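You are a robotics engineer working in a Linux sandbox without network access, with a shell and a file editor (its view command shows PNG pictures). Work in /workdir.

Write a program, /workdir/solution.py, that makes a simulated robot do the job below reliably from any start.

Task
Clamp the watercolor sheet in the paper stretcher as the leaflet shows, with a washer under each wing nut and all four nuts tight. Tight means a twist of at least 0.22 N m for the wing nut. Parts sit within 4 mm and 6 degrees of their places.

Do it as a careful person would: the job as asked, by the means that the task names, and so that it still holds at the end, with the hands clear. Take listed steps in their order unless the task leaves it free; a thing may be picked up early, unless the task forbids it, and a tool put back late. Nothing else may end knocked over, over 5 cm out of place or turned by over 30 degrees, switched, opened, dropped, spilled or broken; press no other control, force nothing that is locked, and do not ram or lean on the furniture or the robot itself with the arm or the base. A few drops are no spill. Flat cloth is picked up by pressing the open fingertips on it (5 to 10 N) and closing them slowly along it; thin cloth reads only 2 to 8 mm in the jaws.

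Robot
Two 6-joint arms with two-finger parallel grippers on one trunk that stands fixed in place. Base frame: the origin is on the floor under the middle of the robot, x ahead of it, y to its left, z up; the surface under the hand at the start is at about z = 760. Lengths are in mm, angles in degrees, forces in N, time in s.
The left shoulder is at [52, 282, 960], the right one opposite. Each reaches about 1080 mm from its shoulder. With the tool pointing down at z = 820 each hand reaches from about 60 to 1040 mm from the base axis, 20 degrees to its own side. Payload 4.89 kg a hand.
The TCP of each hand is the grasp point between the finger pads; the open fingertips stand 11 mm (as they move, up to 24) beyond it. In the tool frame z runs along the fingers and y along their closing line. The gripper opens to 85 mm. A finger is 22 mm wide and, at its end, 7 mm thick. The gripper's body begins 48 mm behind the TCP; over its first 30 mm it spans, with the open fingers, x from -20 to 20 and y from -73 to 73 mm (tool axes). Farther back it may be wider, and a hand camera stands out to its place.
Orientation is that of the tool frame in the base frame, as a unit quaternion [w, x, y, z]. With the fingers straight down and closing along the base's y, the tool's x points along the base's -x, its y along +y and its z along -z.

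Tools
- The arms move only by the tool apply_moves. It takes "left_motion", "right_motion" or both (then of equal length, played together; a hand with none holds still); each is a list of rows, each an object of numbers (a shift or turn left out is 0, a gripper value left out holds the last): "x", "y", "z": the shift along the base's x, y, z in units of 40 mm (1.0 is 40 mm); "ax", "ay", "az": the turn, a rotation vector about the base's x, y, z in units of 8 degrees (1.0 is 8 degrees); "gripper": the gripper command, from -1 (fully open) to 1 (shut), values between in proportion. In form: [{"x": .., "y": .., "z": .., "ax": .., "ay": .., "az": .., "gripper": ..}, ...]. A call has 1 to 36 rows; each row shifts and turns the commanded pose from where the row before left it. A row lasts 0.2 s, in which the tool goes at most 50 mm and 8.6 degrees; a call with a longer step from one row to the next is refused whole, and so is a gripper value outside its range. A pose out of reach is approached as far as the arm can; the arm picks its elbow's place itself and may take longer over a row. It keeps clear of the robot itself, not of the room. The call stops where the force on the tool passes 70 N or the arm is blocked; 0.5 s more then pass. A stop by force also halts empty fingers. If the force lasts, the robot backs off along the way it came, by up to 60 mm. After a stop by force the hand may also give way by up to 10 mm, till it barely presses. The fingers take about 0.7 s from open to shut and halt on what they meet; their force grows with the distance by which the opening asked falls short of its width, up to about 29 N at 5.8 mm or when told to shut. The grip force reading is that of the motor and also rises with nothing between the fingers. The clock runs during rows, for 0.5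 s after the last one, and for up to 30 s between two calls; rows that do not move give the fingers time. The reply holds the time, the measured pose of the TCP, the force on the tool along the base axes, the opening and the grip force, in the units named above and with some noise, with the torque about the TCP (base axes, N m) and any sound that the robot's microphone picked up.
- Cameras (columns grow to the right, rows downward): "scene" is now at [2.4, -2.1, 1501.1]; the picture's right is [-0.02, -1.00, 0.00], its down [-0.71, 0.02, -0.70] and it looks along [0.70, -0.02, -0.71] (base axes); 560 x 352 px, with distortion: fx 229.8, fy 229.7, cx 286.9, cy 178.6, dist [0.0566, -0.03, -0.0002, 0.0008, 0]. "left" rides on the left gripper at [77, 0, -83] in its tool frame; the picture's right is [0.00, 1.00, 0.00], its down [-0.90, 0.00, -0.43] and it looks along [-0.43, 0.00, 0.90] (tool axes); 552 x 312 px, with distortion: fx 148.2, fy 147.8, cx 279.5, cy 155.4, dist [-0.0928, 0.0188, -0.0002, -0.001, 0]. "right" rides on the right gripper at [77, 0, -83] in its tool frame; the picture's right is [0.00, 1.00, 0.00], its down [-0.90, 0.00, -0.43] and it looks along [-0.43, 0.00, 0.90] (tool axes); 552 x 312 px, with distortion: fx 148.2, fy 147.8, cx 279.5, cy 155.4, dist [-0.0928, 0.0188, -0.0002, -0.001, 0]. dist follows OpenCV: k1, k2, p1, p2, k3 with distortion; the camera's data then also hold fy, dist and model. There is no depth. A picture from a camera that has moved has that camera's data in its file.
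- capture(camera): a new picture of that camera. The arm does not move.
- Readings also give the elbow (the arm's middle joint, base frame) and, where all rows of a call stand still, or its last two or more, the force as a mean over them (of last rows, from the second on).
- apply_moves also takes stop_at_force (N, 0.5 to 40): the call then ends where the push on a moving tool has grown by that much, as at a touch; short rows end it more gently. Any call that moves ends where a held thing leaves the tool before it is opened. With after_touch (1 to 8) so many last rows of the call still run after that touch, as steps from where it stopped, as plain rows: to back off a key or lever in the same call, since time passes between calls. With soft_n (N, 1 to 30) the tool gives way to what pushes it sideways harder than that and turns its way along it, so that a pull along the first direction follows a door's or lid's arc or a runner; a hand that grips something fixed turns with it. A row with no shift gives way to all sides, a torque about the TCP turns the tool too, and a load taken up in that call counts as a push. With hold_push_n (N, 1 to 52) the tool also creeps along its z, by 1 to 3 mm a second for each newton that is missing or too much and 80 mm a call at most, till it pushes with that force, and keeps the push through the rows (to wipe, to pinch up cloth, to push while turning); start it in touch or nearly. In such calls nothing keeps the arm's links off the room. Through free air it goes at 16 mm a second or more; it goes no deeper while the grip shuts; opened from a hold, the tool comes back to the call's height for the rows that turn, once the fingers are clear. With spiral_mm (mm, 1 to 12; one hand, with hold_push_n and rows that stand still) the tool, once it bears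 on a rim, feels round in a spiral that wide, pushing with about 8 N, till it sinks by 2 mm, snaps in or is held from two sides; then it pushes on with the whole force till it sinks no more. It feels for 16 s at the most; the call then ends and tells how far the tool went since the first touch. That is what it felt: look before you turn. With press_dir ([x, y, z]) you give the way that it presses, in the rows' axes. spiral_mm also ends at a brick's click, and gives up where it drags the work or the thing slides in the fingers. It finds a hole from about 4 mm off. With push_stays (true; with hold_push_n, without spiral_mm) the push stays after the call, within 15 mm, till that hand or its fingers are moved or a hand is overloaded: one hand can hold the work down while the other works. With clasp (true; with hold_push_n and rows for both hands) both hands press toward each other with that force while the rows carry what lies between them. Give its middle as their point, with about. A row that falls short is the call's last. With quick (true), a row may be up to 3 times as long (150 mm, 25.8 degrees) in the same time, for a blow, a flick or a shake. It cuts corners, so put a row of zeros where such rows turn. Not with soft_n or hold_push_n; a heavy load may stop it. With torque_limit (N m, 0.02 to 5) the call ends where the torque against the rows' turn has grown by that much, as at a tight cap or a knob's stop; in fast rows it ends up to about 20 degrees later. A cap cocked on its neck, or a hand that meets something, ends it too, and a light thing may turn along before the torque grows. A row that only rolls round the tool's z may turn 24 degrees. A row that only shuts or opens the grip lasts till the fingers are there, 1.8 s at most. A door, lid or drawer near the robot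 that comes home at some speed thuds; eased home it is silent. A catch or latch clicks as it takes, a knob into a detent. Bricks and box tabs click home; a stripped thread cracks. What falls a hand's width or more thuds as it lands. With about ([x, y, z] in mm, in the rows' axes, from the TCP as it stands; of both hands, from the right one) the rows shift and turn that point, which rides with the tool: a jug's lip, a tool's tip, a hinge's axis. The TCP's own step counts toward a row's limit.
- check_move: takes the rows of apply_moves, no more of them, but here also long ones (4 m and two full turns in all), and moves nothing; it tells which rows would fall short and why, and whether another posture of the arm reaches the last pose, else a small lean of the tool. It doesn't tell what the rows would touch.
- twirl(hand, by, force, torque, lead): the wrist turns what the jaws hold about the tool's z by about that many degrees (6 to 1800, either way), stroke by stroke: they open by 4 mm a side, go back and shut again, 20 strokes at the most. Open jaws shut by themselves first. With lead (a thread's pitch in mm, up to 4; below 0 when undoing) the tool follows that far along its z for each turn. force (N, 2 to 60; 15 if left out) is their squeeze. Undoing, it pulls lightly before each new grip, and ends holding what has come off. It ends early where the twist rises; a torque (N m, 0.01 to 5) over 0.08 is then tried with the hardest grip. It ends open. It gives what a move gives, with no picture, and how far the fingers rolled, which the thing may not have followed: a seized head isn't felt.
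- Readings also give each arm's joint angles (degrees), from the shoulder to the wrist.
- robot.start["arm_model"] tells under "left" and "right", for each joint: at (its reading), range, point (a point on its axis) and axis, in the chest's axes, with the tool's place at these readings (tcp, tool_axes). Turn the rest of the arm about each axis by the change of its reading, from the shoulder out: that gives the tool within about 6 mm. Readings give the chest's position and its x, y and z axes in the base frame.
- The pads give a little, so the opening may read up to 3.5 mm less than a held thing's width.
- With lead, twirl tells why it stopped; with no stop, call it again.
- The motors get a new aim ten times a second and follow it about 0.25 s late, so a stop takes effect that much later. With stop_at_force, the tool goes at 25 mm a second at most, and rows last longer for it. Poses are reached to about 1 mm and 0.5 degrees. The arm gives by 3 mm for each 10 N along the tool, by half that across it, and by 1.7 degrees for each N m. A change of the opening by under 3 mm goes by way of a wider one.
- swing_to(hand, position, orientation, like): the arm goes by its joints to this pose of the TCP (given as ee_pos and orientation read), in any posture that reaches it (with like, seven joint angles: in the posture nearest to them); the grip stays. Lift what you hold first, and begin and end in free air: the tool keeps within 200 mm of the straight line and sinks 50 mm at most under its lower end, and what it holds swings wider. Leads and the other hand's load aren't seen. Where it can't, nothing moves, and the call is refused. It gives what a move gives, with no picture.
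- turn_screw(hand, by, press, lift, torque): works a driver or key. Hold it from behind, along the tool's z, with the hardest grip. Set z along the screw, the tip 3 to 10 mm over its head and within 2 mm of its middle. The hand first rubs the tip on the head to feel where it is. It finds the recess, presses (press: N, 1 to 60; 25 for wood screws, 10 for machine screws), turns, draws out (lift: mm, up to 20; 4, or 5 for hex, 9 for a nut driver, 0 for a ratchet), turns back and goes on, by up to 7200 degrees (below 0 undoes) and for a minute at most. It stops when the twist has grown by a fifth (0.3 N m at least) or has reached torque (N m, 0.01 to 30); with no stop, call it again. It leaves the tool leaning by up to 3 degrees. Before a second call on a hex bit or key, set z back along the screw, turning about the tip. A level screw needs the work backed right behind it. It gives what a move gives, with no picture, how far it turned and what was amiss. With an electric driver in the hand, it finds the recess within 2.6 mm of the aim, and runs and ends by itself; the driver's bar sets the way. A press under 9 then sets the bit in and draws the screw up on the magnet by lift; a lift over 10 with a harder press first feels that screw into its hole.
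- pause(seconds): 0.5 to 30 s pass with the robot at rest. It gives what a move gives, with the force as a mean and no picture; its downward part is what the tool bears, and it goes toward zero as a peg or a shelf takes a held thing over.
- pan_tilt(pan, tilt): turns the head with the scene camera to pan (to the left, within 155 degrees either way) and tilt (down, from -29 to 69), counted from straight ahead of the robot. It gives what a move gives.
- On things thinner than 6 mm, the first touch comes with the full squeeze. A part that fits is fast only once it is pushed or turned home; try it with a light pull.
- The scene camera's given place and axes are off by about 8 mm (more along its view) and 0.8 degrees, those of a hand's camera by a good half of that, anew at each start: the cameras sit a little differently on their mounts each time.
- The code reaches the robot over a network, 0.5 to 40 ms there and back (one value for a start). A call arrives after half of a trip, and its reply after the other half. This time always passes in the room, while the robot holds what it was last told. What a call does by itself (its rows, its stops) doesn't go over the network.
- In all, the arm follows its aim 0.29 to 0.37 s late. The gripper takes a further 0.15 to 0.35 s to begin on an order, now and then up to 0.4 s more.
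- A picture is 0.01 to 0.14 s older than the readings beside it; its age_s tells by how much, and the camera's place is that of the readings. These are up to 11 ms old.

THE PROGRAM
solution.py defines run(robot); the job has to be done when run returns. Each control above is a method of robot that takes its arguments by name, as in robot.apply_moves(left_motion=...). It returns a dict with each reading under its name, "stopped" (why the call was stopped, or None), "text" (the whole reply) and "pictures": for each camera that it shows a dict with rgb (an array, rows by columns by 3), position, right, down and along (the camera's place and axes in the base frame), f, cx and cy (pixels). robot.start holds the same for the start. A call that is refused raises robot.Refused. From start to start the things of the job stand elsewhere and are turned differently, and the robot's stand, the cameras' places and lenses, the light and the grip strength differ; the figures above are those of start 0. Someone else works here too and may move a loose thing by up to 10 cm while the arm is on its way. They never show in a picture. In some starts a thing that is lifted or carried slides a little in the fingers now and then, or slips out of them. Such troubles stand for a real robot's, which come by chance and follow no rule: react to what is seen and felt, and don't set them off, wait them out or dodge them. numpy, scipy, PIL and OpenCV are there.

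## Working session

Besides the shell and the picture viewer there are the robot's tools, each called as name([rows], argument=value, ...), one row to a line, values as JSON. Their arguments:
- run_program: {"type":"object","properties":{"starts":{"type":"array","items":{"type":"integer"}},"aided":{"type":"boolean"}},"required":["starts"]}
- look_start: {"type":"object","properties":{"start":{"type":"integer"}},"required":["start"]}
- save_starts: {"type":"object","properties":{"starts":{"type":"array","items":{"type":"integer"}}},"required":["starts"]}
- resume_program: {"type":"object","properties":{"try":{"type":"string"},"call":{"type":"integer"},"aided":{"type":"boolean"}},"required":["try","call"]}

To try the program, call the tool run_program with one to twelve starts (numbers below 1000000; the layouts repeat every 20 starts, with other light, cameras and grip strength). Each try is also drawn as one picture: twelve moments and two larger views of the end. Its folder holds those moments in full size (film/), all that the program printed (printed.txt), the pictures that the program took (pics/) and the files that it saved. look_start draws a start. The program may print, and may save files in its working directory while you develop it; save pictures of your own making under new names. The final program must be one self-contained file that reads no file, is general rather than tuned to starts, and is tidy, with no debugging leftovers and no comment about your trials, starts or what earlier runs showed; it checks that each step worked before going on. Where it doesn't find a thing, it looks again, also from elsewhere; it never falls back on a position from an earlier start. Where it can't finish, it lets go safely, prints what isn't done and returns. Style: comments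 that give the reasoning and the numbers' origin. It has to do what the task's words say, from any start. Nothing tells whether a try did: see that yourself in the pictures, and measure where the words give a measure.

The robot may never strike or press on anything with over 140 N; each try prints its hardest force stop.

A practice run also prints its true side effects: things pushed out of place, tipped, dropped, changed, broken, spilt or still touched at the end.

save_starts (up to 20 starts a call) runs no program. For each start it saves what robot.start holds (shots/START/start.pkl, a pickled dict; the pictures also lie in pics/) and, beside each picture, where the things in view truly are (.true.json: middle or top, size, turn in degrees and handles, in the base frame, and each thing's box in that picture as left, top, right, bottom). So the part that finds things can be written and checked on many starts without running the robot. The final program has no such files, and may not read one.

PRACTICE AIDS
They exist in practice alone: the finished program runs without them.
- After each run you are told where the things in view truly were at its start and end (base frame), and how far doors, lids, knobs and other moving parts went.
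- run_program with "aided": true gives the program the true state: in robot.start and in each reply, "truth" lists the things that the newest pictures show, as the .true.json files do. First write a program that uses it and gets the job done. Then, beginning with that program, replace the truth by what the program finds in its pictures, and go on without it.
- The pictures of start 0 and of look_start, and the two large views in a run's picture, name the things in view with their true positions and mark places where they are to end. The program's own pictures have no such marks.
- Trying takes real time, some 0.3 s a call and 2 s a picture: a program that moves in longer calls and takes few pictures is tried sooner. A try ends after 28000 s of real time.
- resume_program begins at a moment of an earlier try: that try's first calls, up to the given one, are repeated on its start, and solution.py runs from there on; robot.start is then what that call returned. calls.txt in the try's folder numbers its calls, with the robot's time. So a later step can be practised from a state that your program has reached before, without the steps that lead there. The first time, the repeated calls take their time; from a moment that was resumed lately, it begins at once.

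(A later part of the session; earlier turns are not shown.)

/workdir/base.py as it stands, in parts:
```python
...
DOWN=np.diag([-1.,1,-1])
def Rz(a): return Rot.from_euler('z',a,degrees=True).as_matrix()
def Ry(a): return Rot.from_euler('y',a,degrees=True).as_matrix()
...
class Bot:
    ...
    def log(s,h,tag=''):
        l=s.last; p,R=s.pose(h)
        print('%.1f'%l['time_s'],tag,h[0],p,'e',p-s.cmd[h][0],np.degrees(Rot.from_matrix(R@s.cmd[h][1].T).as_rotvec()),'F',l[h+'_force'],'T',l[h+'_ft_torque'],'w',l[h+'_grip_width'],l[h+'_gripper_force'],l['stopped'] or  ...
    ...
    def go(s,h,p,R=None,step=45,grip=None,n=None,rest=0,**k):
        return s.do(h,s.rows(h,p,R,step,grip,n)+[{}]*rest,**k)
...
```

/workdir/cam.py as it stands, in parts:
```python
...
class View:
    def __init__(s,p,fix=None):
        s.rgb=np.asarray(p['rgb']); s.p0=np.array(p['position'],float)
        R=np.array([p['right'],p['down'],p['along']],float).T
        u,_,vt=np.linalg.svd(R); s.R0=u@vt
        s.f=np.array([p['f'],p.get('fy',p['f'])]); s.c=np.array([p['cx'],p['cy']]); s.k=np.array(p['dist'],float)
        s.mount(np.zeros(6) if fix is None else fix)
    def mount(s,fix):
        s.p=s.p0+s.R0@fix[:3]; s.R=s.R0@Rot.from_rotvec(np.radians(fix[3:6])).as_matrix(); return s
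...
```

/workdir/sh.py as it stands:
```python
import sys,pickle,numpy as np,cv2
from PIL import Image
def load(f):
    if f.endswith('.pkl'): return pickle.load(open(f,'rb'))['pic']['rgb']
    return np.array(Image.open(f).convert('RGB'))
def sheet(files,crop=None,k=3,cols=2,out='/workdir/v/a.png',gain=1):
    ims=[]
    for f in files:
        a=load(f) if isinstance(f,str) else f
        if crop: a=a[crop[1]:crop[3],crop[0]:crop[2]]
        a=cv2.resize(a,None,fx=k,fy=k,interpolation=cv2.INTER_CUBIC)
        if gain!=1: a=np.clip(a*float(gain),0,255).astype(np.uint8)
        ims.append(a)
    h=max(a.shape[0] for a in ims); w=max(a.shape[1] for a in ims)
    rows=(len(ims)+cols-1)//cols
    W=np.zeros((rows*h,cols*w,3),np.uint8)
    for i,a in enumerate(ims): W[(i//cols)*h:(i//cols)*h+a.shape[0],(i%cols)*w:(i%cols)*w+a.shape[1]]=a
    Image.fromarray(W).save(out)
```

View /workdir/v/a.png

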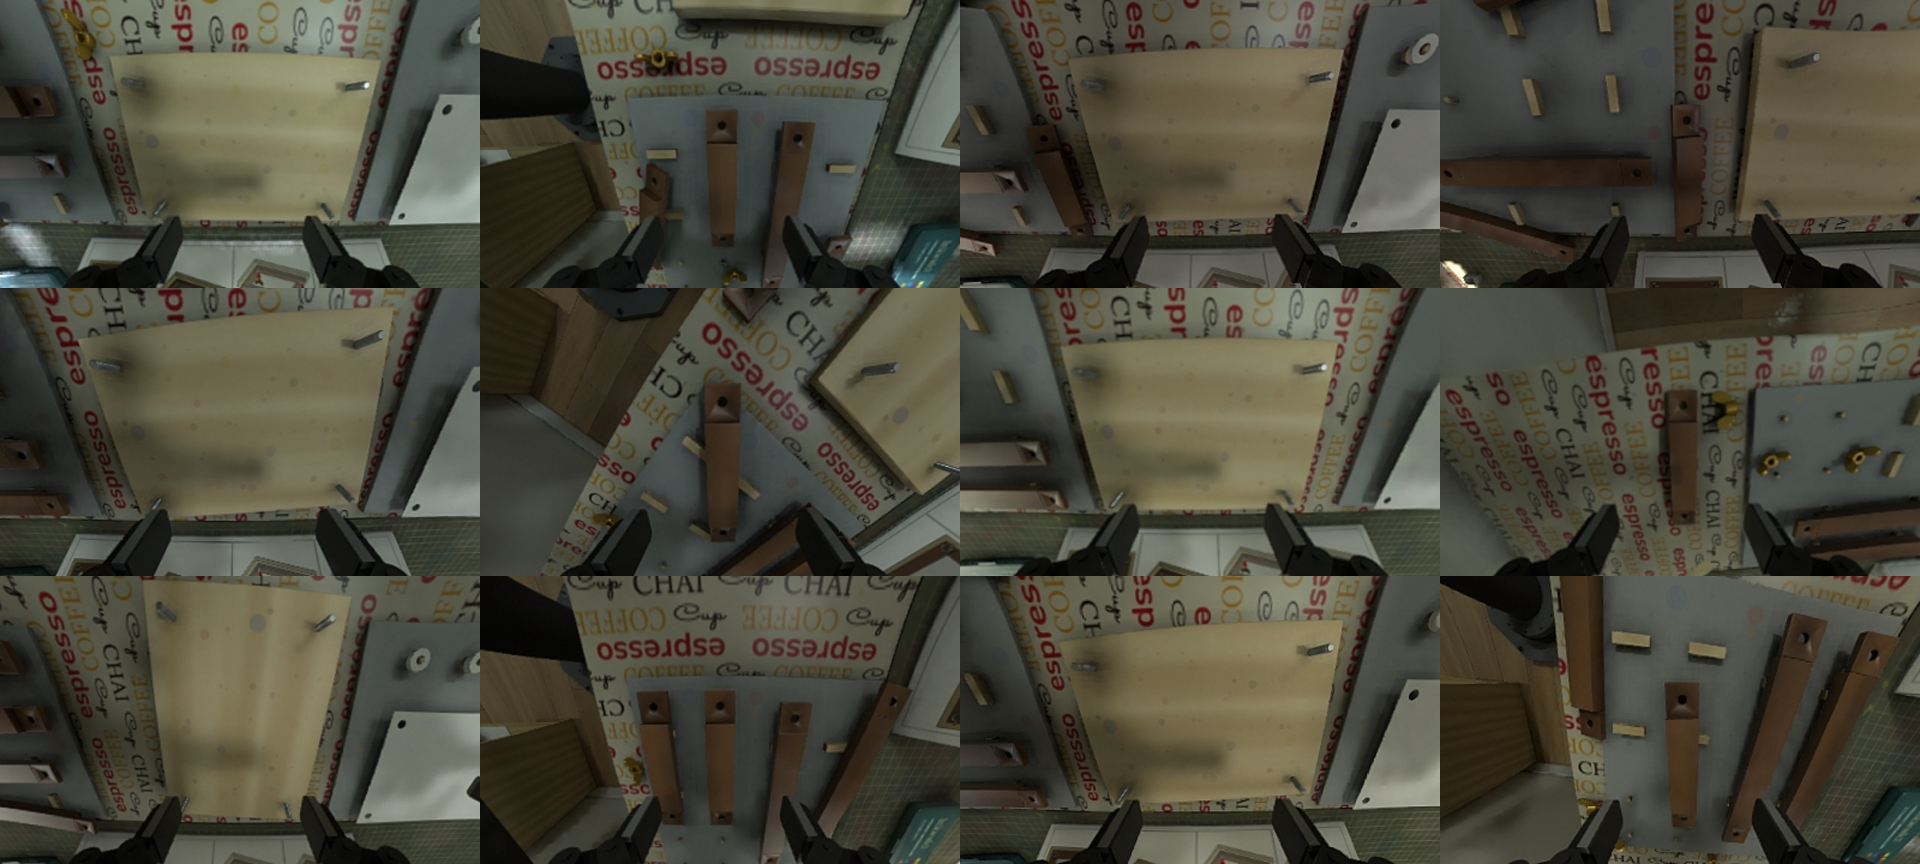

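```bash
mkdir -p /workdir/src; cd /workdir; cat > src/a_geometry.py <<'E'
import itertools

import cv2
import numpy as np
from scipy.optimize import least_squares
from scipy.spatial.transform import Rotation

# ------------------------------------------------------------------------------------------
# Geometry.  Millimetres and degrees throughout; part sizes are measured from close pictures.
# ------------------------------------------------------------------------------------------
UP = np.array([0.0, 0.0, 1.0])
TABLE_Z = 760.0                 # given with the robot; the camera calibration refines it
CAMERA_IN_TOOL = np.array([77.0, 0.0, -83.0])
FULL_OPENING = 85.0

BASE_SIZE = (236.0, 170.0, 18.0)
STUD_X, STUD_Y, STUD_TOP = 92.0, 61.0, 47.0     # in the base's frame, from its underside
SHEET_SIZE = (210.0, 148.0, 0.8)
BAR_WIDTH, BAR_HEIGHT = 26.0, 14.0              # the laps are 26 mm long and half as high
WASHER_RADIUS, WASHER_HEIGHT = 10.0, 5.0
HUB_HEIGHT, NUT_HEIGHT = 10.5, 20.0
BOARD_HEIGHT = 8.0                              # the grey boards that the parts come on


def vec(x=0.0, y=0.0, z=0.0):
    return np.array([x, y, z], float)


def unit(v):
    return v / np.linalg.norm(v, axis=-1, keepdims=True)


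def turn(rotvec):
    return Rotation.from_rotvec(rotvec, degrees=True).as_matrix()


def rotvec(matrix):
    return Rotation.from_matrix(matrix).as_rotvec(degrees=True)


def wrap(angle, period=360.0):
    return (angle + period / 2) % period - period / 2


def heading(v):
    return float(np.degrees(np.arctan2(v[1], v[0])))


def lean(v):
    """Angle between a direction and straight up."""
    return float(np.degrees(np.arccos(np.clip(v[2], -1, 1))))


class Pose:
    """A place p and axes R (columns); a * b chains two poses, a(x) maps points."""

    def __init__(self, p=(0, 0, 0), R=np.eye(3)):
        self.p, self.R = np.array(p, float), np.array(R, float)

    def __call__(self, points):
        return np.asarray(points, float) @ self.R.T + self.p

    def __mul__(self, other):
        return Pose(self(other.p), self.R @ other.R)

    def inverse(self):
        return Pose(-self.R.T @ self.p, self.R.T)

    def moved(self, shift, spin=(0, 0, 0)):
        """Shifted, and turned about its own place; both along the outer frame's axes."""
        return Pose(self.p + shift, turn(spin) @ self.R)

    @property
    def yaw(self):
        return heading(self.R[:, 0])


def flat(p, yaw=0.0):
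    return Pose(p, turn(UP * yaw))


def downward(yaw=0.0, tilt=0.0):
    """Tool axes with the fingers down.  The camera looks along yaw; tilt swings them back."""
    return turn(UP * yaw) @ turn((0, tilt, 0)) @ np.diag([-1.0, 1.0, -1.0])


def fingertip(opening):
    """How far the tips stand beyond the TCP: they swing on 57 mm links, from 11 to 24 mm."""
    return 24.2 - 57.0 + np.sqrt(57.0 ** 2 - (opening / 2 - 6.0) ** 2)


def box(xs, ys, zs):
    return np.array(list(itertools.product(xs, ys, zs)), float)


def disc(radius, z, centre=(0.0, 0.0), corners=24):
    a = np.linspace(0, 2 * np.pi, corners, endpoint=False)
    return np.c_[centre[0] + radius * np.cos(a), centre[1] + radius * np.sin(a), np.full(corners, z)]


class Shape:
    """A part as convex solids (corner lists), the rims of its holes, and a test for its colour."""

    def __init__(self, name, colour, solids, holes=(), spacing=4.0):
        self.name, self.colour, self.solids, self.holes = name, colour, solids, holes
        self.spacing = spacing
        self.corners = np.concatenate(solids)


def bar_shape(name, hole_x, lap_zs):
    half, sides = BAR_WIDTH / 2, (-BAR_WIDTH / 2, BAR_WIDTH / 2)
    solids = [box((half - hole_x, hole_x - half), sides, (-7, 7)),
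              box((-hole_x - half, hole_x + half), sides, lap_zs)]
    shape = Shape(name, "mahogany", solids, [disc(3.5, lap_zs[1], (s * hole_x, 0), 12) for s in (1, -1)], 3.0)
    shape.hole_x, shape.lap_zs = hole_x, lap_zs
    return shape


def wing(side):
    profile = [(5.5, 3), (11, 4.5), (16, 10), (17, 14), (15.5, 18.5), (13, 20), (9.5, 19.5), (7, 15), (5.5, 10)]
    return np.array([(side * r, y, z) for r, z in profile for y in (-1.8, 1.8)])


STUDS = np.array([(STUD_X, STUD_Y), (-STUD_X, -STUD_Y), (STUD_X, -STUD_Y), (-STUD_X, STUD_Y)])

# Frames: x along the length (the wings), z up; the origin is under the middle, for bars in it.
BASE = Shape("stretcher", "pine", [box((-118, 118), (-85, 85), (0, BASE_SIZE[2]))])
SHEET = Shape("sheet", "white", [box((-105, 105), (-74, 74), (0, SHEET_SIZE[2]))],
              [disc(4.5, SHEET_SIZE[2], s, 12) for s in STUDS])
SHORT_BAR = bar_shape("short bar", STUD_Y, (-7, 0))
LONG_BAR = bar_shape("long bar", STUD_X, (0, 7))
WASHER = Shape("washer", "white", [np.r_[disc(WASHER_RADIUS, 0), disc(WASHER_RADIUS, WASHER_HEIGHT)]], (), 1.5)
NUT = Shape("wing nut", "brass", [np.r_[disc(7.0, 0), disc(6.3, HUB_HEIGHT)], wing(1), wing(-1)], (), 1.2)


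E
cat > src/b_vision.py <<'E'
# ------------------------------------------------------------------------------------------
# Pictures
# ------------------------------------------------------------------------------------------
def ramp(x, low, high):
    return np.clip((x - low) / (high - low), 0.0, 1.0)


def sample(image, uv, how=cv2.INTER_LINEAR):
    uv = np.asarray(uv, np.float32)
    return cv2.remap(image, uv[..., 0], uv[..., 1], how)


def peak_offset(before, at, after):
    """Where a parabola through three samples peaks, from the middle one."""
    return np.clip((before - after) / np.minimum(2 * (before - 2 * at + after), -1e-9), -0.5, 0.5)


class View:
    """One picture with its camera; `tool` and `opening` tell where the own fingers hide things."""

    def __init__(self, picture, mount=np.zeros(6), cast=None, tool=None, opening=FULL_OPENING):
        self.rgb = np.asarray(picture["rgb"], np.float32)
        u, _, vt = np.linalg.svd(np.array([picture[k] for k in ("right", "down", "along")], float).T)
        self.given = Pose(picture["position"], u @ vt)
        self.focal = np.array([picture["f"], picture.get("fy", picture["f"])])
        self.middle = np.array([picture["cx"], picture["cy"]])
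        self.dist = np.array(picture.get("dist", np.zeros(5)), float)
        self.tool, self.opening = tool, opening
        self.cast = self.own_cast() if cast is None else cast
        self.set_mount(mount)

    def set_mount(self, mount):
        """Corrects the given camera pose by a shift and a turn in the camera's own axes."""
        self.camera = self.given * Pose(mount[:3], turn(mount[3:6]))
        self.cache = {}

    def own_cast(self):
        """The median log colour ratios: most of the room is near grey, so this is the cast."""
        part = self.rgb[:self.rgb.shape[0] * 2 // 3] + 3
        return np.median(np.log(part[..., :2] / part[..., 1:]).reshape(-1, 2), axis=0)

    def distort(self, x, y):
        k1, k2, p1, p2, k3 = self.dist
        r2 = x * x + y * y
        gain = 1 + r2 * (k1 + r2 * (k2 + r2 * k3))
        return (x * gain + 2 * p1 * x * y + p2 * (r2 + 2 * x * x),
                y * gain + p1 * (r2 + 2 * y * y) + 2 * p2 * x * y)

    def project(self, points):
        q = (np.asarray(points, float) - self.camera.p) @ self.camera.R
        # The lens polynomial folds back far outside the picture, so such points are pushed away.
        off_axis = np.hypot(q[..., 0], q[..., 1])
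        limit = 2.4 if self.dist[1] >= 0 else 1.6
        depth = np.maximum(q[..., 2], off_axis / limit + 1e-6)
        uv = np.stack(self.distort(q[..., 0] / depth, q[..., 1] / depth), -1) * self.focal
        return self.middle + uv * np.where(depth > q[..., 2], 3.0, 1.0)[..., None]

    def plan(self, image, area, z, step=1.0, how=cv2.INTER_LINEAR):
        """The image as seen from above on the level z; rows run along x, columns along y."""
        x, y = np.meshgrid(np.arange(area[0], area[1], step), np.arange(area[2], area[3], step), indexing="ij")
        return sample(image, self.project(np.stack([x, y, np.full_like(x, z)], -1)), how)

    def paint(self, solids, pose, grow=0):
        """The mask of convex solids; their edges are cut up because the lens bends them."""
        mask = np.zeros(self.rgb.shape[:2], np.uint8)
        for solid in solids:
            ring = pose(solid)[self.hull(pose(solid))]
            dense = np.linspace(ring, np.roll(ring, -1, 0), 8, endpoint=False).swapaxes(0, 1)
            cv2.fillPoly(mask, [np.int32(self.project(dense.reshape(-1, 3)) * 8)], 1, shift=3)
        return cv2.dilate(mask, np.ones((2 * grow + 1,) * 2, np.uint8))

    def gnomonic(self, points, toward):
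        """Central projection on a plane that faces `toward`; straight lines stay straight."""
        axis = unit(toward - self.camera.p)
        across = unit(np.cross(self.camera.R[:, 1], axis))
        d = points - self.camera.p
        return 1000 * np.c_[d @ across, d @ np.cross(axis, across)] / np.maximum(d @ axis, 1.0)[:, None]

    def hull(self, points):
        xy = self.gnomonic(points, points.mean(0)).astype(np.float32)
        return cv2.convexHull(xy, returnPoints=False).ravel()

    @property
    def clear(self):
        """1 where the picture shows the room, 0 at its border and on the own gripper."""
        if "clear" not in self.cache:
            mask = np.zeros(self.rgb.shape[:2], np.uint8)
            mask[2:-2, 20:-20] = 1
            if self.tool is not None:
                tip, gap = fingertip(self.opening), self.opening / 2
                solids = [box((-20, 20), (-75, 75), (-75, tip - 62))]
                for s in (1, -1):
                    solids.append(box((-11, 11), (s * gap, s * (gap + 8)), (tip - 40, tip)))
                    solids.append(np.r_[box((-11, 11), (s * gap, s * (gap + 9)), (tip - 8,)),
                                        box((-18, 18), (s * gap, s * (gap + 22)), (tip - 42,)),
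                                        box((-20, 20), (0, s * 72), (-70,))])
                mask[self.paint(solids, self.tool, 2) > 0] = 0
            self.cache["clear"] = mask
        return self.cache["clear"]

    def colour(self, name):
        """How much each pixel looks like a material, 0 to 1, from log ratios less the cast.

        As (red/green, green/blue) the cloth reads (0, 0), the grey boards (-0.06, -0.12), the
        base (0.06, 0.12), the bars (0.25, 0.1), red print (0.7, -0.2) and brass (0.2, 0.8).
        """
        if name not in self.cache:
            rgb = cv2.GaussianBlur(self.rgb, (0, 0), 0.6) + 3
            red = np.log(rgb[..., 0] / rgb[..., 1]) - self.cast[0]
            yellow = np.log(rgb[..., 1] / rgb[..., 2]) - self.cast[1]
            light = np.log(rgb[..., 1] / np.median(rgb[:rgb.shape[0] * 2 // 3, :, 1]))
            if name == "pine":
                like = ramp(red + yellow, 0.03, 0.16) * ramp(red, 0.22, 0.14) * ramp(yellow, 0.45, 0.3)
            elif name == "mahogany":
                like = (ramp(red, 0.06, 0.17) * ramp(red - yellow, -0.12, -0.02) * ramp(red - yellow, 0.5, 0.35)
                        * ramp(yellow, -0.16, -0.08))
            elif name == "brass":
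                like = ramp(yellow + 0.25 * np.clip(-light, -0.5, 0.6), 0.3, 0.6) * ramp(red, 0.5, 0.35)
            else:
                like = ramp(light, -0.1, 0.7) * ramp(red + yellow, 0.12, 0.04)
            self.cache[name] = like.astype(np.float32)
        return self.cache[name]


def calibrate(views, area, table_z, free_height):
    """Finds how a hand camera really sits, from the cloth's print seen in several poses.

    The right mount makes all views agree on the table's plane.  Returns the mount, the table's
    height, and the median disagreement that is left (mm).
    """
    guess, half = np.r_[np.zeros(6), table_z], 10
    for reach in (26, 4, 3):        # the given mount can put the print 25 mm off
        for view in views:
            view.set_mount(guess)
        plans = [v.plan(v.rgb.mean(2), area, guess[6], 1.0, cv2.INTER_CUBIC) for v in views]
        margin = np.ones((2 * (half + min(reach, 12)) + 1,) * 2, np.uint8)
        usable = [cv2.erode(v.plan(v.clear, area, guess[6], 1.0, cv2.INTER_NEAREST), margin, borderValue=0)
                  for v in views]
        padded = [cv2.copyMakeBorder(p, *[reach] * 4, cv2.BORDER_REPLICATE) for p in plans]
        pairs = []
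        for i, j in itertools.combinations(range(len(views)), 2):
            corners = cv2.goodFeaturesToTrack(plans[i], 100, 0.01, 10, mask=usable[i] & usable[j], blockSize=9)
            found = []
            for c, r in ([] if corners is None else corners[:, 0].astype(int)):
                match = cv2.matchTemplate(
                    padded[j][r - half:r + half + 2 * reach + 1, c - half:c + half + 2 * reach + 1],
                    plans[i][r - half:r + half + 1, c - half:c + half + 1], cv2.TM_CCOEFF_NORMED)
                a, b = np.unravel_index(match.argmax(), match.shape)
                if match[a, b] > 0.85 and 0 < a < 2 * reach and 0 < b < 2 * reach:
                    spot = vec(area[0] + r, area[2] + c, guess[6])
                    found.append((spot, spot + vec(a - reach + peak_offset(*match[a - 1:a + 2, b]),
                                                   b - reach + peak_offset(*match[a, b - 1:b + 2]))))
            if found:
                pairs.append([(views[k].given, views[k].camera.inverse()(spots))
                              for k, spots in zip((i, j), np.swapaxes(found, 0, 1))])
        if sum(len(pair[0][1]) for pair in pairs) < 40:
            return np.zeros(6), table_z, np.inf

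        def landing(x, given, rays):
            camera = given * Pose(x[:3], turn(x[3:6]))
            rays = rays @ camera.R.T
            return camera.p[:2] + rays[:, :2] * (x[6] - camera.p[2]) / rays[:, 2:]

        def misfit(x):
            gaps = [(landing(x, *a) - landing(x, *b)).ravel() for a, b in pairs]
            return np.concatenate(gaps + [np.full(20, (x[6] - table_z) * (0.02 if free_height else 3.0))])

        result = least_squares(misfit, guess, loss="cauchy", f_scale=0.4 if reach < 10 else 1.0)
        guess = result.x
    return guess[:6], guess[6], float(np.median(np.abs(result.fun)))


# ------------------------------------------------------------------------------------------
# Fitting a part's outline to pictures
# ------------------------------------------------------------------------------------------
ON_LEVEL = (50, 50, 0, 0, 0, 30)        # how freely a fit may shift (mm) and turn (degrees)
ANY_WAY = (50, 50, 50, 30, 30, 30)


def outline(shape, pose, view):
    """Points of the part on its visible outline, and the picture's direction out of the part."""
    solids = [pose(s) for s in shape.solids]
    middle = pose(shape.corners).mean(0)
    flats = [view.gnomonic(s, middle).astype(np.float32) for s in solids]
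    hulls = [cv2.convexHull(f, returnPoints=False).ravel() for f in flats]
    rings = [(k, solids[k][h], 1) for k, h in enumerate(hulls)]
    rings += [(None, pose(rim)[view.hull(pose(rim))], -1) for rim in shape.holes if pose.R[2, 2] > 0]
    points, ahead, signs, on_hole = [], [], [], []
    for k, ring, sign in rings:
        edges = np.roll(ring, -1, 0) - ring
        lengths = np.linalg.norm(edges, axis=1)
        ends = np.cumsum(lengths)
        along = np.arange(0.5 * shape.spacing, ends[-1], shape.spacing if sign > 0 else 1.5)
        n = np.searchsorted(ends, along)
        spots = ring[n] + edges[n] * (1 - (ends[n] - along) / lengths[n])[:, None]
        xy = view.gnomonic(spots, middle)
        outward = view.gnomonic(spots + 0.1 * unit(edges[n]), middle) - xy
        outward = unit(np.c_[outward[:, 1], -outward[:, 0]] + 1e-12)
        keep = np.ones(len(spots), bool)
        if k is not None:       # where another of its solids lies right outside, there is no outline
            probes = xy + outward * 700 / np.linalg.norm(middle - view.camera.p)
            for other, (f, h) in enumerate(zip(flats, hulls)):
                if other != k:
                    keep &= [cv2.pointPolygonTest(f[h], (float(x), float(y)), False) < 0 for x, y in probes]
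        points.append(spots[keep])
        ahead.append(spots[keep] + 0.1 * unit(edges[n])[keep])
        signs.append(np.full(keep.sum(), sign))
    points, ahead, signs = map(np.concatenate, (points, ahead, signs))
    tangent = unit(view.project(ahead) - view.project(points) + 1e-12)
    return points, np.c_[tangent[:, 1], -tangent[:, 0]] * signs[:, None], signs < 0


def find_edges(shape, pose, view, reach, clear):
    """Looks up to `reach` pixels across the outline for the part's edge.

    An edge is where the colour changes most while the part's own colour ends.  Returns the
    points, their directions, where the edge was found and how plain it is there (0 to 1).
    """
    points, normals, on_hole = outline(shape, pose, view)
    uv = view.project(points)
    steps = np.arange(-reach - 2.5, reach + 2.6, 0.5)
    seen = sample(clear, uv[:, None] + normals[:, None] * vec(-2, 0, 2)[:, None], cv2.INTER_NEAREST).all(1)
    if seen.sum() < 4:
        return points[:0], normals[:0], uv[:0], np.zeros(0)
    points, normals, uv, on_hole = points[seen], normals[seen], uv[seen], on_hole[seen]
    lines = uv[:, None] + normals[:, None] * steps[:, None]
    sideways = 0.8 * np.c_[normals[:, 1], -normals[:, 0]][:, None]
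    rgb = sum(sample(view.rgb, lines + s * sideways, cv2.INTER_CUBIC) for s in (-1, 0, 1)) / 3
    like = sample(view.colour(shape.colour), lines)
    if shape.colour == "mahogany":      # a bar's hole shows its own dark wall, so it goes by brightness
        light = rgb.mean(2)
        like[on_hole] = (light / (light.max(1, keepdims=True) + 1))[on_hole]
    n = len(steps)
    ending = sum(like[:, 5 - k:n - 5 - k] - like[:, 5 + k:n - 5 + k] for k in (2, 3, 4, 5)) / 4
    change = np.linalg.norm(rgb[:, 6:n - 4] - rgb[:, 4:n - 6], axis=2)
    inner = steps[5:-5]
    score = np.maximum(ending, 0) * change * np.exp(-0.5 * (inner / (reach + 0.5)) ** 2)
    score *= sample(clear, lines[:, 5:-5], cv2.INTER_NEAREST)
    rows, best = np.arange(len(uv)), np.clip(score.argmax(1), 1, len(inner) - 2)
    plain = ramp(ending[rows, best], 0.08, 0.35) * ramp(change[rows, best], 1.5, 6.0)
    for _ in range(2):                  # climb to the steepest point, which blur does not shift
        near = np.stack([change[rows, best + k] for k in (-1, 0, 1)])
        best = np.clip(best + near.argmax(0) - 1, 1, len(inner) - 2)
    offset = inner[best] + 0.5 * peak_offset(*(change[rows, best + k] for k in (-1, 0, 1)))
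    return points, normals, uv + normals * offset[:, None], plain


def fit(shape, start, views, freedom=ANY_WAY, reaches=(6, 4, 2, 1.5), axes=np.eye(3), hidden=()):
    """Moves a part's pose until its outline lies on the edges in the pictures.

    `freedom` is the expected size of the shifts along and the turns about `axes` (0: none);
    `hidden` lists (shape, pose) of things in front.  The returned pose carries `quality`, the
    share of its visible outline that lies on an edge, and `seen`, that outline's point count.
    """
    freedom = np.array(freedom, float)
    masks = []
    for view in views:
        mask = view.clear.copy()
        for other, where in hidden:
            mask[view.paint(other.solids, where, 2) > 0] = 0
        masks.append(mask)

    def posed(x):
        return start.moved(axes @ (x[:3] * freedom[:3]), axes @ (x[3:] * freedom[3:]))

    def gaps(x, found):
        pose = posed(x)
        return np.concatenate([((v.project(pose(local)) - at) * normals).sum(1) for v, local, normals, at in found])

    x = np.zeros(6)
    for reach in reaches:
        pose, found, plain = posed(x), [], []
        for view, mask in zip(views, masks):
            points, normals, at, clarity = find_edges(shape, pose, view, reach, mask)
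            found.append((view, pose.inverse()(points), normals, at))
            plain.append(clarity)
        plain = np.concatenate(plain)
        gap = gaps(x, found)
        if len(gap) == 0:
            break
        slope = np.stack([(gaps(x + 1e-3 * e, found) - gap) / 1e-3 for e in np.eye(6)], 1)
        step = np.zeros(6)
        for scale in np.geomspace(reach, max(0.3, reach / 4), 6):
            # Neighbouring points err together, hence an error of a whole pixel for each of them.
            weight = plain / (1 + ((gap + slope @ step) / scale) ** 2)
            step = -np.linalg.solve(slope.T @ (weight[:, None] * slope) + np.eye(6), slope.T @ (weight * gap) + x)
        x = x + step
    pose = posed(x)
    gap = gaps(x, found)
    pose.seen = len(gap)
    pose.quality = float(np.mean(plain * ramp(np.abs(gap), 1.0, 0.5))) if len(gap) >= 12 else 0.0
    return pose


E
cat > dev.py <<'E'
import sys,glob,os,pickle,json,time
exec(open('/workdir/src/a_geometry.py').read()); exec(open('/workdir/src/b_vision.py').read())
if os.path.exists('/workdir/src/c_finding.py'): exec(open('/workdir/src/c_finding.py').read())
from sh import sheet
np.set_printoptions(precision=2,suppress=True,linewidth=160)
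def loadrun(d,redo=False):
    D=pickle.load(open(d+'/data.pkl','rb'))
    V={n:View(p,tool=Pose(*pose)) for n,c,p,pose in D['tags']}
    for n,c,p,pose in D['tags']: V[n].hand=c
    T=D['truth']; get=lambda n:[t for t in T if t['name']==n]
    P=np.array(get('watercolor sheet')[0]['centre']); x=P[0]-36; yb=P[1]-590
    if redo or not os.path.exists(d+'/fix2.npy'):
        t=time.time()
        fr,z,e=calibrate([V['R%d'%i] for i in range(5)],(x-170,x+130,yb-360,yb+200),760,True); print(fr,z,e)
        fl,z,e=calibrate([V['L%d'%i] for i in range(1,5)],(x-170,x+130,P[1]-220,P[1]+330),760,True); print(fl,z,e,time.time()-t)
        np.save(d+'/fix2.npy',np.array([fl,fr]))
    fl,fr=np.load(d+'/fix2.npy')
    cast={'right':np.median([V['R%d'%i].cast for i in range(5)],0),'left':np.median([V['L%d'%i].cast for i in range(1,5)],0)}
    for v in V.values(): v.cast=cast[v.hand]; v.set_mount(fl if v.hand=='left' else fr)
    return V,get,D,x,yb
def draw(v,items,k=3,crop=None,gain=1.4,pad=15,size=None):
    im=np.clip(cv2.resize(v.rgb,None,fx=k,fy=k,interpolation=cv2.INTER_CUBIC)*gain,0,255).astype('u1'); al=[]
    for s,p in items:
        pts,n,_=outline(s,p,v); uv=v.project(pts); al.append(uv)
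        for a in uv:
            if abs(a).max()<2000: cv2.circle(im,(int((a[0]+.5)*k),int((a[1]+.5)*k)),1,(0,255,0),-1)
    if size:
        c=(np.median(np.concatenate(al),0)*k).astype(int); im=cv2.copyMakeBorder(im,size,size,size,size,0); c=np.clip(c,0,[552*k,312*k])
        return im[c[1]+size-size//2:c[1]+size+size//2,c[0]+size-size//2:c[0]+size+size//2]
    if crop: im=im[crop[1]*k:crop[3]*k,crop[0]*k:crop[2]*k]
    return im
E
cat > t1.py <<'E'
from dev import *
for d in sorted(glob.glob('runs/007*')):
    V,get,D,x,yb=loadrun(d)
    t=get('paper stretcher')[0]; p0=flat(vec(*t['centre'][:2],760),t['yaw'])
    print(d,p0.p,p0.yaw)
    for names,fr in ((['base'],ON_LEVEL),(['base'],(50,50,50,0,0,30)),(['R0'],ON_LEVEL),(['sheet'],ON_LEVEL),(['L1'],ON_LEVEL)):
        p=fit(BASE,p0.moved((3,-3,0),(0,0,1)),[V[n] for n in names],fr); print('   base',names,p.p,round(p.yaw,2),round(p.quality,2),p.seen)
    t=get('watercolor sheet')[0]; p0=flat(vec(*t['centre'][:2],784),t['yaw'])
    for names in (['sheet'],['L1','L2','L3','L4','sheet']):
        p=fit(SHEET,p0.moved((3,-3,0),(0,0,1)),[V[n] for n in names]); print('   sheet',p.p-p0.p,rotvec(p.R@p0.R.T),round(p.quality,2),p.seen)
E
python3 t1.py
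```

```text
[ 2.11  1.38 -4.48 -0.12 -0.03  0.03] 759.4589706337044 0.1634756265262638
[ 2.61  8.32  9.36  0.24 -0.48  0.17] 760.9533725841658 0.11267463893148033 3.803813934326172
runs/007_start22 [698. 114. 760.] -91.0
   base ['base'] [699.04 116.21 760.  ] -90.96 0.81 180
   base ['base'] [699.05 116.17 760.08] -90.97 0.82 180
   base ['R0'] [698.64 117.24 760.  ] -90.7 0.77 195
   base ['sheet'] [699.8  112.02 760.  ] -89.59 0.54 102
   base ['L1'] [697.88 113.57 760.  ] -91.01 0.67 175
   sheet [ 0.09  0.73 -0.1 ] [-0.16  0.19 -0.09] 0.74 166
   sheet [-0.18  0.38 -0.04] [ 0.29  0.27 -0.02] 0.85 970
[-4.09  2.14 -1.08 -0.3   0.32  0.69] 759.6928676920562 0.15290941136811398
[ 5.11  3.75  3.7  -0.15  0.14  0.3 ] 760.9912653973305 0.09624498621690236 3.38360333442688
runs/007_start29 [631. -26. 760.] -89.00000000000001
   base ['base'] [631.6  -27.75 760.  ] -88.79 0.8 181
   base ['base'] [631.61 -27.77 760.11] -88.79 0.8 181
   base ['R0'] [631.1  -26.81 760.  ] -88.82 0.91 202
   base ['sheet'] [632.51 -28.32 760.  ] -88.24 0.51 111
   base ['L1'] [631.87 -28.75 760.  ] -88.81 0.67 169
   sheet [1.13 0.55 0.73] [-0.58  0.04 -0.17] 0.86 162
   sheet [ 0.65 -0.23  0.62] [ 0.2   0.3  -0.01] 0.87 972
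[ 0.99  3.64 17.36  0.46  0.05  0.29] 760.0449824475065 0.14625890750545523
[ 1.99  0.36  9.28 -0.21  0.02  0.17] 761.0776762452957 0.11981976919003046 3.4509057998657227
runs/007_start33 [745.  13. 760.] -86.0
   base ['base'] [744.76  12.9  760.  ] -85.57 0.75 185
   base ['base'] [744.87  12.79 760.43] -85.57 0.78 185
   base ['R0'] [745.01  13.62 760.  ] -85.48 0.75 199
   base ['sheet'] [747.01  12.09 760.  ] -85.18 0.49 114
   base ['L1'] [746.64  11.41 760.  ] -85.36 0.63 164
   sheet [ 0.66 -0.33  0.74] [ 0.06 -0.13  0.1 ] 0.79 167
   sheet [ 0.42 -0.25  0.71] [0.09 0.07 0.11] 0.83 1023
[ 2.97  2.57  0.33 -0.16 -0.06  0.45] 759.7886931156407 0.1896961775210002
[ 1.88 -0.57 -2.19 -0.43  0.58 -0.01] 760.5882876859232 0.18055761832187045 4.064631462097168
runs/007_start34 [750.  79. 760.] -89.99999999999999
   base ['base'] [749.77  78.67 760.  ] -89.83 0.78 180
   base ['base'] [749.85  78.45 760.66] -89.81 0.82 180
   base ['R0'] [749.66  79.6  760.  ] -89.57 0.79 196
   base ['sheet'] [751.56  79.03 760.  ] -89.52 0.51 111
   base ['L1'] [750.81  78.73 760.  ] -89.92 0.74 160
   sheet [0.29 0.47 0.52] [-0.01  0.01  0.48] 0.72 162
   sheet [0.32 0.24 0.17] [0.3  0.06 0.53] 0.84 974
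[ 3.86 -1.06 -6.11 -0.07 -0.13  0.31] 760.3549276306293 0.11837224294106363
[ 1.62 -1.98  0.36  0.14  0.01  0.23] 760.7599148323136 0.11076133570654179 3.5376532077789307
runs/007_start35 [560.  41. 760.] 176.0
   base ['base'] [561.49  40.01 760.  ] 175.86 0.72 168
   base ['base'] [561.58  40.01 760.35] 175.86 0.73 168
   base ['R0'] [561.99  41.57 760.  ] 176.04 0.86 206
   base ['sheet'] [561.76  39.56 760.  ] 175.71 0.56 114
   base ['L1'] [559.98  38.82 760.  ] 175.88 0.65 176
   sheet [ 0.79  0.49 -0.1 ] [-0.18  0.07 -0.12] 0.75 165
   sheet [0.29 0.13 0.42] [ 0.07  0.16 -0.12] 0.86 1024
[-1.29 -0.76  4.82 -0.08  0.07  0.24] 760.822192417074 0.11947102696353795
[ 0.96  0.53  1.72 -0.13 -0.05 -0.24] 759.880075171731 0.12734077497390217 4.897117853164673
runs/007_start36 [688.  12. 760.] -87.0
   base ['base'] [689.59  12.32 760.  ] -86.59 0.68 185
   base ['base'] [689.79  12.   760.85] -86.61 0.74 184
   base ['R0'] [689.7   13.24 760.  ] -86.57 0.69 200
   base ['sheet'] [688.2   10.84 760.  ] -86.86 0.58 123
   base ['L1'] [688.84  11.53 760.  ] -86.75 0.65 173
   sheet [-0.13  0.96 -0.42] [-0.3  -0.07 -0.04] 0.71 165
   sheet [-0.06  0.28 -0.5 ] [0.24 0.11 0.02] 0.82 1003
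```

```bash
cd /workdir; cat base.py > solution.py; cat >> solution.py <<'E'
def run(robot):
    b=Bot(robot); T=robot.start['truth']; t0=time.time()
    b.log=lambda *a: None
    tags=[]
    def shot(c,name):
        p=robot.capture(camera=c)['pictures'][c]; tags.append((name,c,{k:p[k] for k in p},b.pose(c)))
    def pose(c,yaw,tilt):
        R=Rz(yaw)@Ry(tilt)@DOWN
        return np.array(c,float)-R@np.array([77,0,-83.]),R
    def both(l,r,rest=6):
        n=max(len(b.rows('left',*l)),len(b.rows('right',*r)))
        b.last=robot.apply_moves(left_motion=b.rows('left',*l,n=n)+[{}]*rest,right_motion=b.rows('right',*r,n=n)+[{}]*rest)
        b.cmd={'left':l,'right':r}
    get=lambda n:[t for t in T if t['name']==n]
    S=np.array(get('paper stretcher')[0]['centre']); P=np.array(get('watercolor sheet')[0]['centre'])
    x=P[0]-36; yb=P[1]-590; yp=P[1]
    L=[([x-70,yp+40,1000],0,0),([x-20,yp+30,960],80,15),([x-20,yp+190,960],-80,0),([x-90,yp+110,910],0,-25)]
    Rr=[([x-70,yb+110,1010],0,0),([x-70,yb-150,1010],0,0),([x-30,yb-200,970],80,15),([x-30,yb-70,970],-80,0),([x-100,yb-170,910],0,-25)]
    L=[L[0]]+L
    for i,(l,r) in enumerate(zip(L,Rr)):
        both(pose(*l),pose(*r))
        if i: shot('left','L%d'%i)
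        shot('right','R%d'%i)
    both(pose([x-60,yp,930],0,0),pose([S[0]-45,S[1],950],0,0),0)
    for i in range(6):
        shot('right','base%d'%i); print(b.last['time_s'],tags[-1][2]['position'],list(tags[-1][2]['along']),tags[-1][2]['age_s'])
        b.last=robot.pause(seconds=0.5)
    shot('left','sheet')
    for i,(c,yaw) in enumerate([([S[0],S[1]-30,950],85),([S[0],S[1]+30,950],-85),([S[0]-45,S[1],1000],0)]):
        b.go('right',*pose(c,yaw,0),rest=6); shot('right','rb%d'%i)
    b.go('right',[x,yb,900],DOWN)
    for i,(c,yaw) in enumerate([([S[0]-45,S[1],950],0),([S[0],S[1]-30,950],85),([S[0],S[1]+30,950],-85),([S[0]-45,S[1],1000],0)]):
        b.go('left',*pose(c,yaw,0),rest=6); shot('left','lb%d'%i)
    pickle.dump(dict(tags=tags,truth=T,start={c:{k:p[k] for k in p} for c,p in robot.start['pictures'].items()}),open('data.pkl','wb'))
E
cat > t2.py <<'E'
from dev import *
for d in sorted(glob.glob('runs/008*')):
    V,get,D,x,yb=loadrun(d)
    t=get('paper stretcher')[0]; p0=flat(vec(*t['centre'][:2],760),t['yaw'])
    print(d,p0.p,p0.yaw)
    for n in V:
        if n[:2] in ('ba','rb','lb'):
            p=fit(BASE,p0.moved((3,-3,0),(0,0,1)),[V[n]],(50,50,50,0,0,30)); print('   base',n,p.p,round(p.yaw,2),round(p.quality,2),p.seen)
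E
```

```text
(no output)
```

run_program(starts=[22,29], aided=true)

```text
start 22: the program ran to its end; ended at 66 s after 43 calls; force stops 0; side effects: none; picture: runs/008_start22/film.png
truly, at the start (base frame, mm): paper stretcher middle [698.0, 114.0, 784.0], turned -91.0 degrees; watercolor sheet middle [714.0, 400.0, 785.0], turned -90.0 degrees; short lap bar middle [565.0, -192.0, 780.0], turned 75.0 degrees; long lap bar middle [708.0, -185.0, 783.0], turned -90.0 degrees; short lap bar middle [645.0, -145.0, 783.0], turned -90.0 degrees; long lap bar middle [780.0, -305.0, 778.0], turned -88.0 degrees; nylon washer middle [593.0, 490.0, 777.0], turned -90.0 degrees; nylon washer middle [593.0, 430.0, 777.0], turned -90.0 degrees; nylon washer middle [593.0, 370.0, 777.0], turned -90.0 degrees; nylon washer middle [593.0, 310.0, 777.0], turned -90.0 degrees; wing nut middle [660.0, -279.0, 778.0], turned -173.0 degrees; wing nut middle [556.0, -385.0, 770.0], turned 23.0 degrees; wing nut middle [594.0, -31.0, 770.0], turned -180.0 degrees; wing nut middle [570.0, -351.0, 770.0], turned 177.0 degrees; paper rest board middle [678.0, 400.0, 772.0], turned -90.0 degrees; stretcher bar board middle [678.0, -200.0, 768.0], turned -90.0 degrees
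truly, at the end (base frame, mm): paper stretcher middle [698.0, 114.0, 784.0], turned -91.0 degrees; watercolor sheet middle [714.0, 400.0, 785.0], turned -90.0 degrees; short lap bar middle [565.0, -192.0, 780.0], turned 75.0 degrees; long lap bar middle [708.0, -185.0, 783.0], turned -90.0 degrees; short lap bar middle [645.0, -145.0, 783.0], turned -90.0 degrees; long lap bar middle [780.0, -305.0, 778.0], turned -88.0 degrees; nylon washer middle [593.0, 490.0, 777.0], turned -90.0 degrees; nylon washer middle [593.0, 430.0, 777.0], turned -90.0 degrees; nylon washer middle [593.0, 370.0, 777.0], turned -90.0 degrees; nylon washer middle [593.0, 310.0, 777.0], turned -90.0 degrees; wing nut middle [660.0, -279.0, 778.0], turned -173.0 degrees; wing nut middle [556.0, -385.0, 770.0], turned 23.0 degrees; wing nut middle [594.0, -31.0, 770.0], turned -180.0 degrees; wing nut middle [570.0, -351.0, 770.0], turned 177.0 degrees; stretcher bar board middle [678.0, -200.0, 768.0], turned -90.0 degrees; stretcher leaflet middle [922.0, 100.0, 895.0], turned -90.0 degrees
24.1 [655.3 113.2 948.2] [np.float64(0.4343), np.float64(0.0041), np.float64(-0.9007)] 0.089
25.2 [655.3 113.2 948.3] [np.float64(0.4345), np.float64(0.004), np.float64(-0.9006)] 0.09
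26.2 [655.2 113.2 948.3] [np.float64(0.4345), np.float64(0.0039), np.float64(-0.9007)] 0.09
27.3 [655.2 113.2 948.2] [np.float64(0.4345), np.float64(0.004), np.float64(-0.9007)] 0.101
28.4 [655.2 113.2 948.2] [np.float64(0.4345), np.float64(0.0039), np.float64(-0.9007)] 0.091
29.4 [655.2 113.2 948.2] [np.float64(0.4345), np.float64(0.0039), np.float64(-0.9007)] 0.092

start 29: the program ran to its end; ended at 63 s after 43 calls; force stops 0; side effects: none; picture: runs/008_start29/film.png
truly, at the start (base frame, mm): paper stretcher middle [631.0, -26.0, 784.0], turned -89.0 degrees; watercolor sheet middle [664.0, 250.0, 785.0], turned -90.0 degrees; short lap bar middle [506.0, -273.0, 777.0], turned -72.0 degrees; long lap bar middle [658.0, -335.0, 783.0], turned -90.0 degrees; short lap bar middle [677.0, -199.0, 771.0], turned 1.0 degrees; long lap bar middle [734.0, -436.0, 775.0], turned -110.0 degrees; nylon washer middle [543.0, 340.0, 777.0], turned -90.0 degrees; nylon washer middle [543.0, 280.0, 777.0], turned -90.0 degrees; nylon washer middle [543.0, 220.0, 777.0], turned -90.0 degrees; nylon washer middle [543.0, 160.0, 777.0], turned -90.0 degrees; wing nut middle [658.0, -529.0, 770.0], turned -73.0 degrees; wing nut middle [487.0, -447.0, 770.0], turned 44.0 degrees; wing nut middle [548.0, -466.0, 778.0], turned -83.0 degrees; wing nut middle [607.0, -555.0, 770.0], turned -115.0 degrees; paper rest board middle [628.0, 250.0, 772.0], turned -90.0 degrees; stretcher bar board middle [628.0, -350.0, 768.0], turned -90.0 degrees
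truly, at the end (base frame, mm): paper stretcher middle [631.0, -26.0, 784.0], turned -89.0 degrees; watercolor sheet middle [664.0, 250.0, 785.0], turned -90.0 degrees; short lap bar middle [506.0, -273.0, 777.0], turned -72.0 degrees; long lap bar middle [658.0, -335.0, 783.0], turned -90.0 degrees; short lap bar middle [677.0, -199.0, 771.0], turned 1.0 degrees; long lap bar middle [734.0, -436.0, 775.0], turned -110.0 degrees; nylon washer middle [543.0, 340.0, 777.0], turned -90.0 degrees; nylon washer middle [543.0, 280.0, 777.0], turned -90.0 degrees; nylon washer middle [543.0, 220.0, 777.0], turned -90.0 degrees; nylon washer middle [543.0, 160.0, 777.0], turned -90.0 degrees; wing nut middle [658.0, -529.0, 770.0], turned -73.0 degrees; wing nut middle [487.0, -447.0, 770.0], turned 44.0 degrees; wing nut middle [548.0, -466.0, 778.0], turned -83.0 degrees; wing nut middle [607.0, -555.0, 770.0], turned -115.0 degrees; stretcher bar board middle [628.0, -350.0, 768.0], turned -90.0 degrees; stretcher leaflet middle [872.0, -50.0, 895.0], turned -90.0 degrees
22.7 [587.8 -28.  949.6] [np.float64(0.4313), np.float64(-0.0021), np.float64(-0.9022)] 0.047
23.7 [587.9 -28.1 949.6] [np.float64(0.4312), np.float64(-0.0023), np.float64(-0.9022)] 0.028
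24.7 [587.9 -28.1 949.6] [np.float64(0.4313), np.float64(-0.0023), np.float64(-0.9022)] 0.043
25.7 [587.9 -28.1 949.6] [np.float64(0.4313), np.float64(-0.0023), np.float64(-0.9022)] 0.025
26.8 [587.9 -28.1 949.6] [np.float64(0.4313), np.float64(-0.0023), np.float64(-0.9022)] 0.03
27.8 [587.9 -28.1 949.6] [np.float64(0.4313), np.float64(-0.0023), np.float64(-0.9022)] 0.045
```

```bash
cd /workdir; python3 t2.py
```

```text
[ 2.66  1.77 -4.47 -0.05 -0.17  0.1 ] 759.7294178642255 0.14551741551875352
[ 2.28  8.34  9.15  0.24 -0.38  0.26] 761.0050111237766 0.12469464314057177 3.4831879138946533
runs/008_start22 [698. 114. 760.] -91.0
   base base0 [699.04 116.12 759.77] -91.04 0.79 180
   base base1 [699.04 116.14 759.94] -91.06 0.78 180
   base base2 [698.95 116.12 759.98] -91.06 0.78 180
   base base3 [698.94 116.12 759.88] -91.06 0.79 180
   base base4 [698.95 116.11 759.88] -91.07 0.79 180
   base base5 [698.95 116.09 759.89] -91.08 0.79 180
   base rb0 [697.92 116.53 759.61] -91.07 0.79 132
   base rb1 [698.36 106.38 759.47] -91.0 0.7 145
   base rb2 [699.04 115.76 759.81] -91.04 0.83 203
   base lb0 [697.9  115.2  760.44] -91.0 0.79 180
   base lb1 [697.18 115.93 759.95] -91.19 0.87 136
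   base lb2 [697.28 104.61 760.  ] -91.22 0.74 135
   base lb3 [698.03 114.94 760.2 ] -90.99 0.79 203
[-3.91  2.28 -1.72 -0.26  0.3   0.64] 759.7387966945813 0.1481990113836673
[ 5.06  3.36  3.8  -0.15  0.15  0.26] 760.3176895591331 0.10414928770345 3.1571602821350098
runs/008_start29 [631. -26. 760.] -89.00000000000001
   base base0 [631.64 -27.86 761.03] -88.78 0.78 179
   base base1 [631.39 -27.5  760.98] -88.77 0.78 180
   base base2 [631.38 -27.49 760.99] -88.76 0.77 180
   base base3 [631.38 -27.49 760.98] -88.77 0.77 180
   base base4 [631.37 -27.5  760.97] -88.76 0.77 180
   base base5 [631.37 -27.52 760.97] -88.77 0.78 180
   base rb0 [630.98 -19.02 760.4 ] -88.91 0.84 135
   base rb1 [631.18 -28.41 759.95] -88.84 0.82 130
   base rb2 [631.24 -27.81 760.18] -88.74 0.84 203
   base lb0 [631.81 -26.15 760.47] -88.76 0.74 181
   base lb1 [631.07 -16.91 760.11] -88.88 0.87 144
   base lb2 [631.47 -27.75 760.09] -88.86 0.75 127
   base lb3 [631.83 -26.44 760.52] -88.71 0.78 203
```

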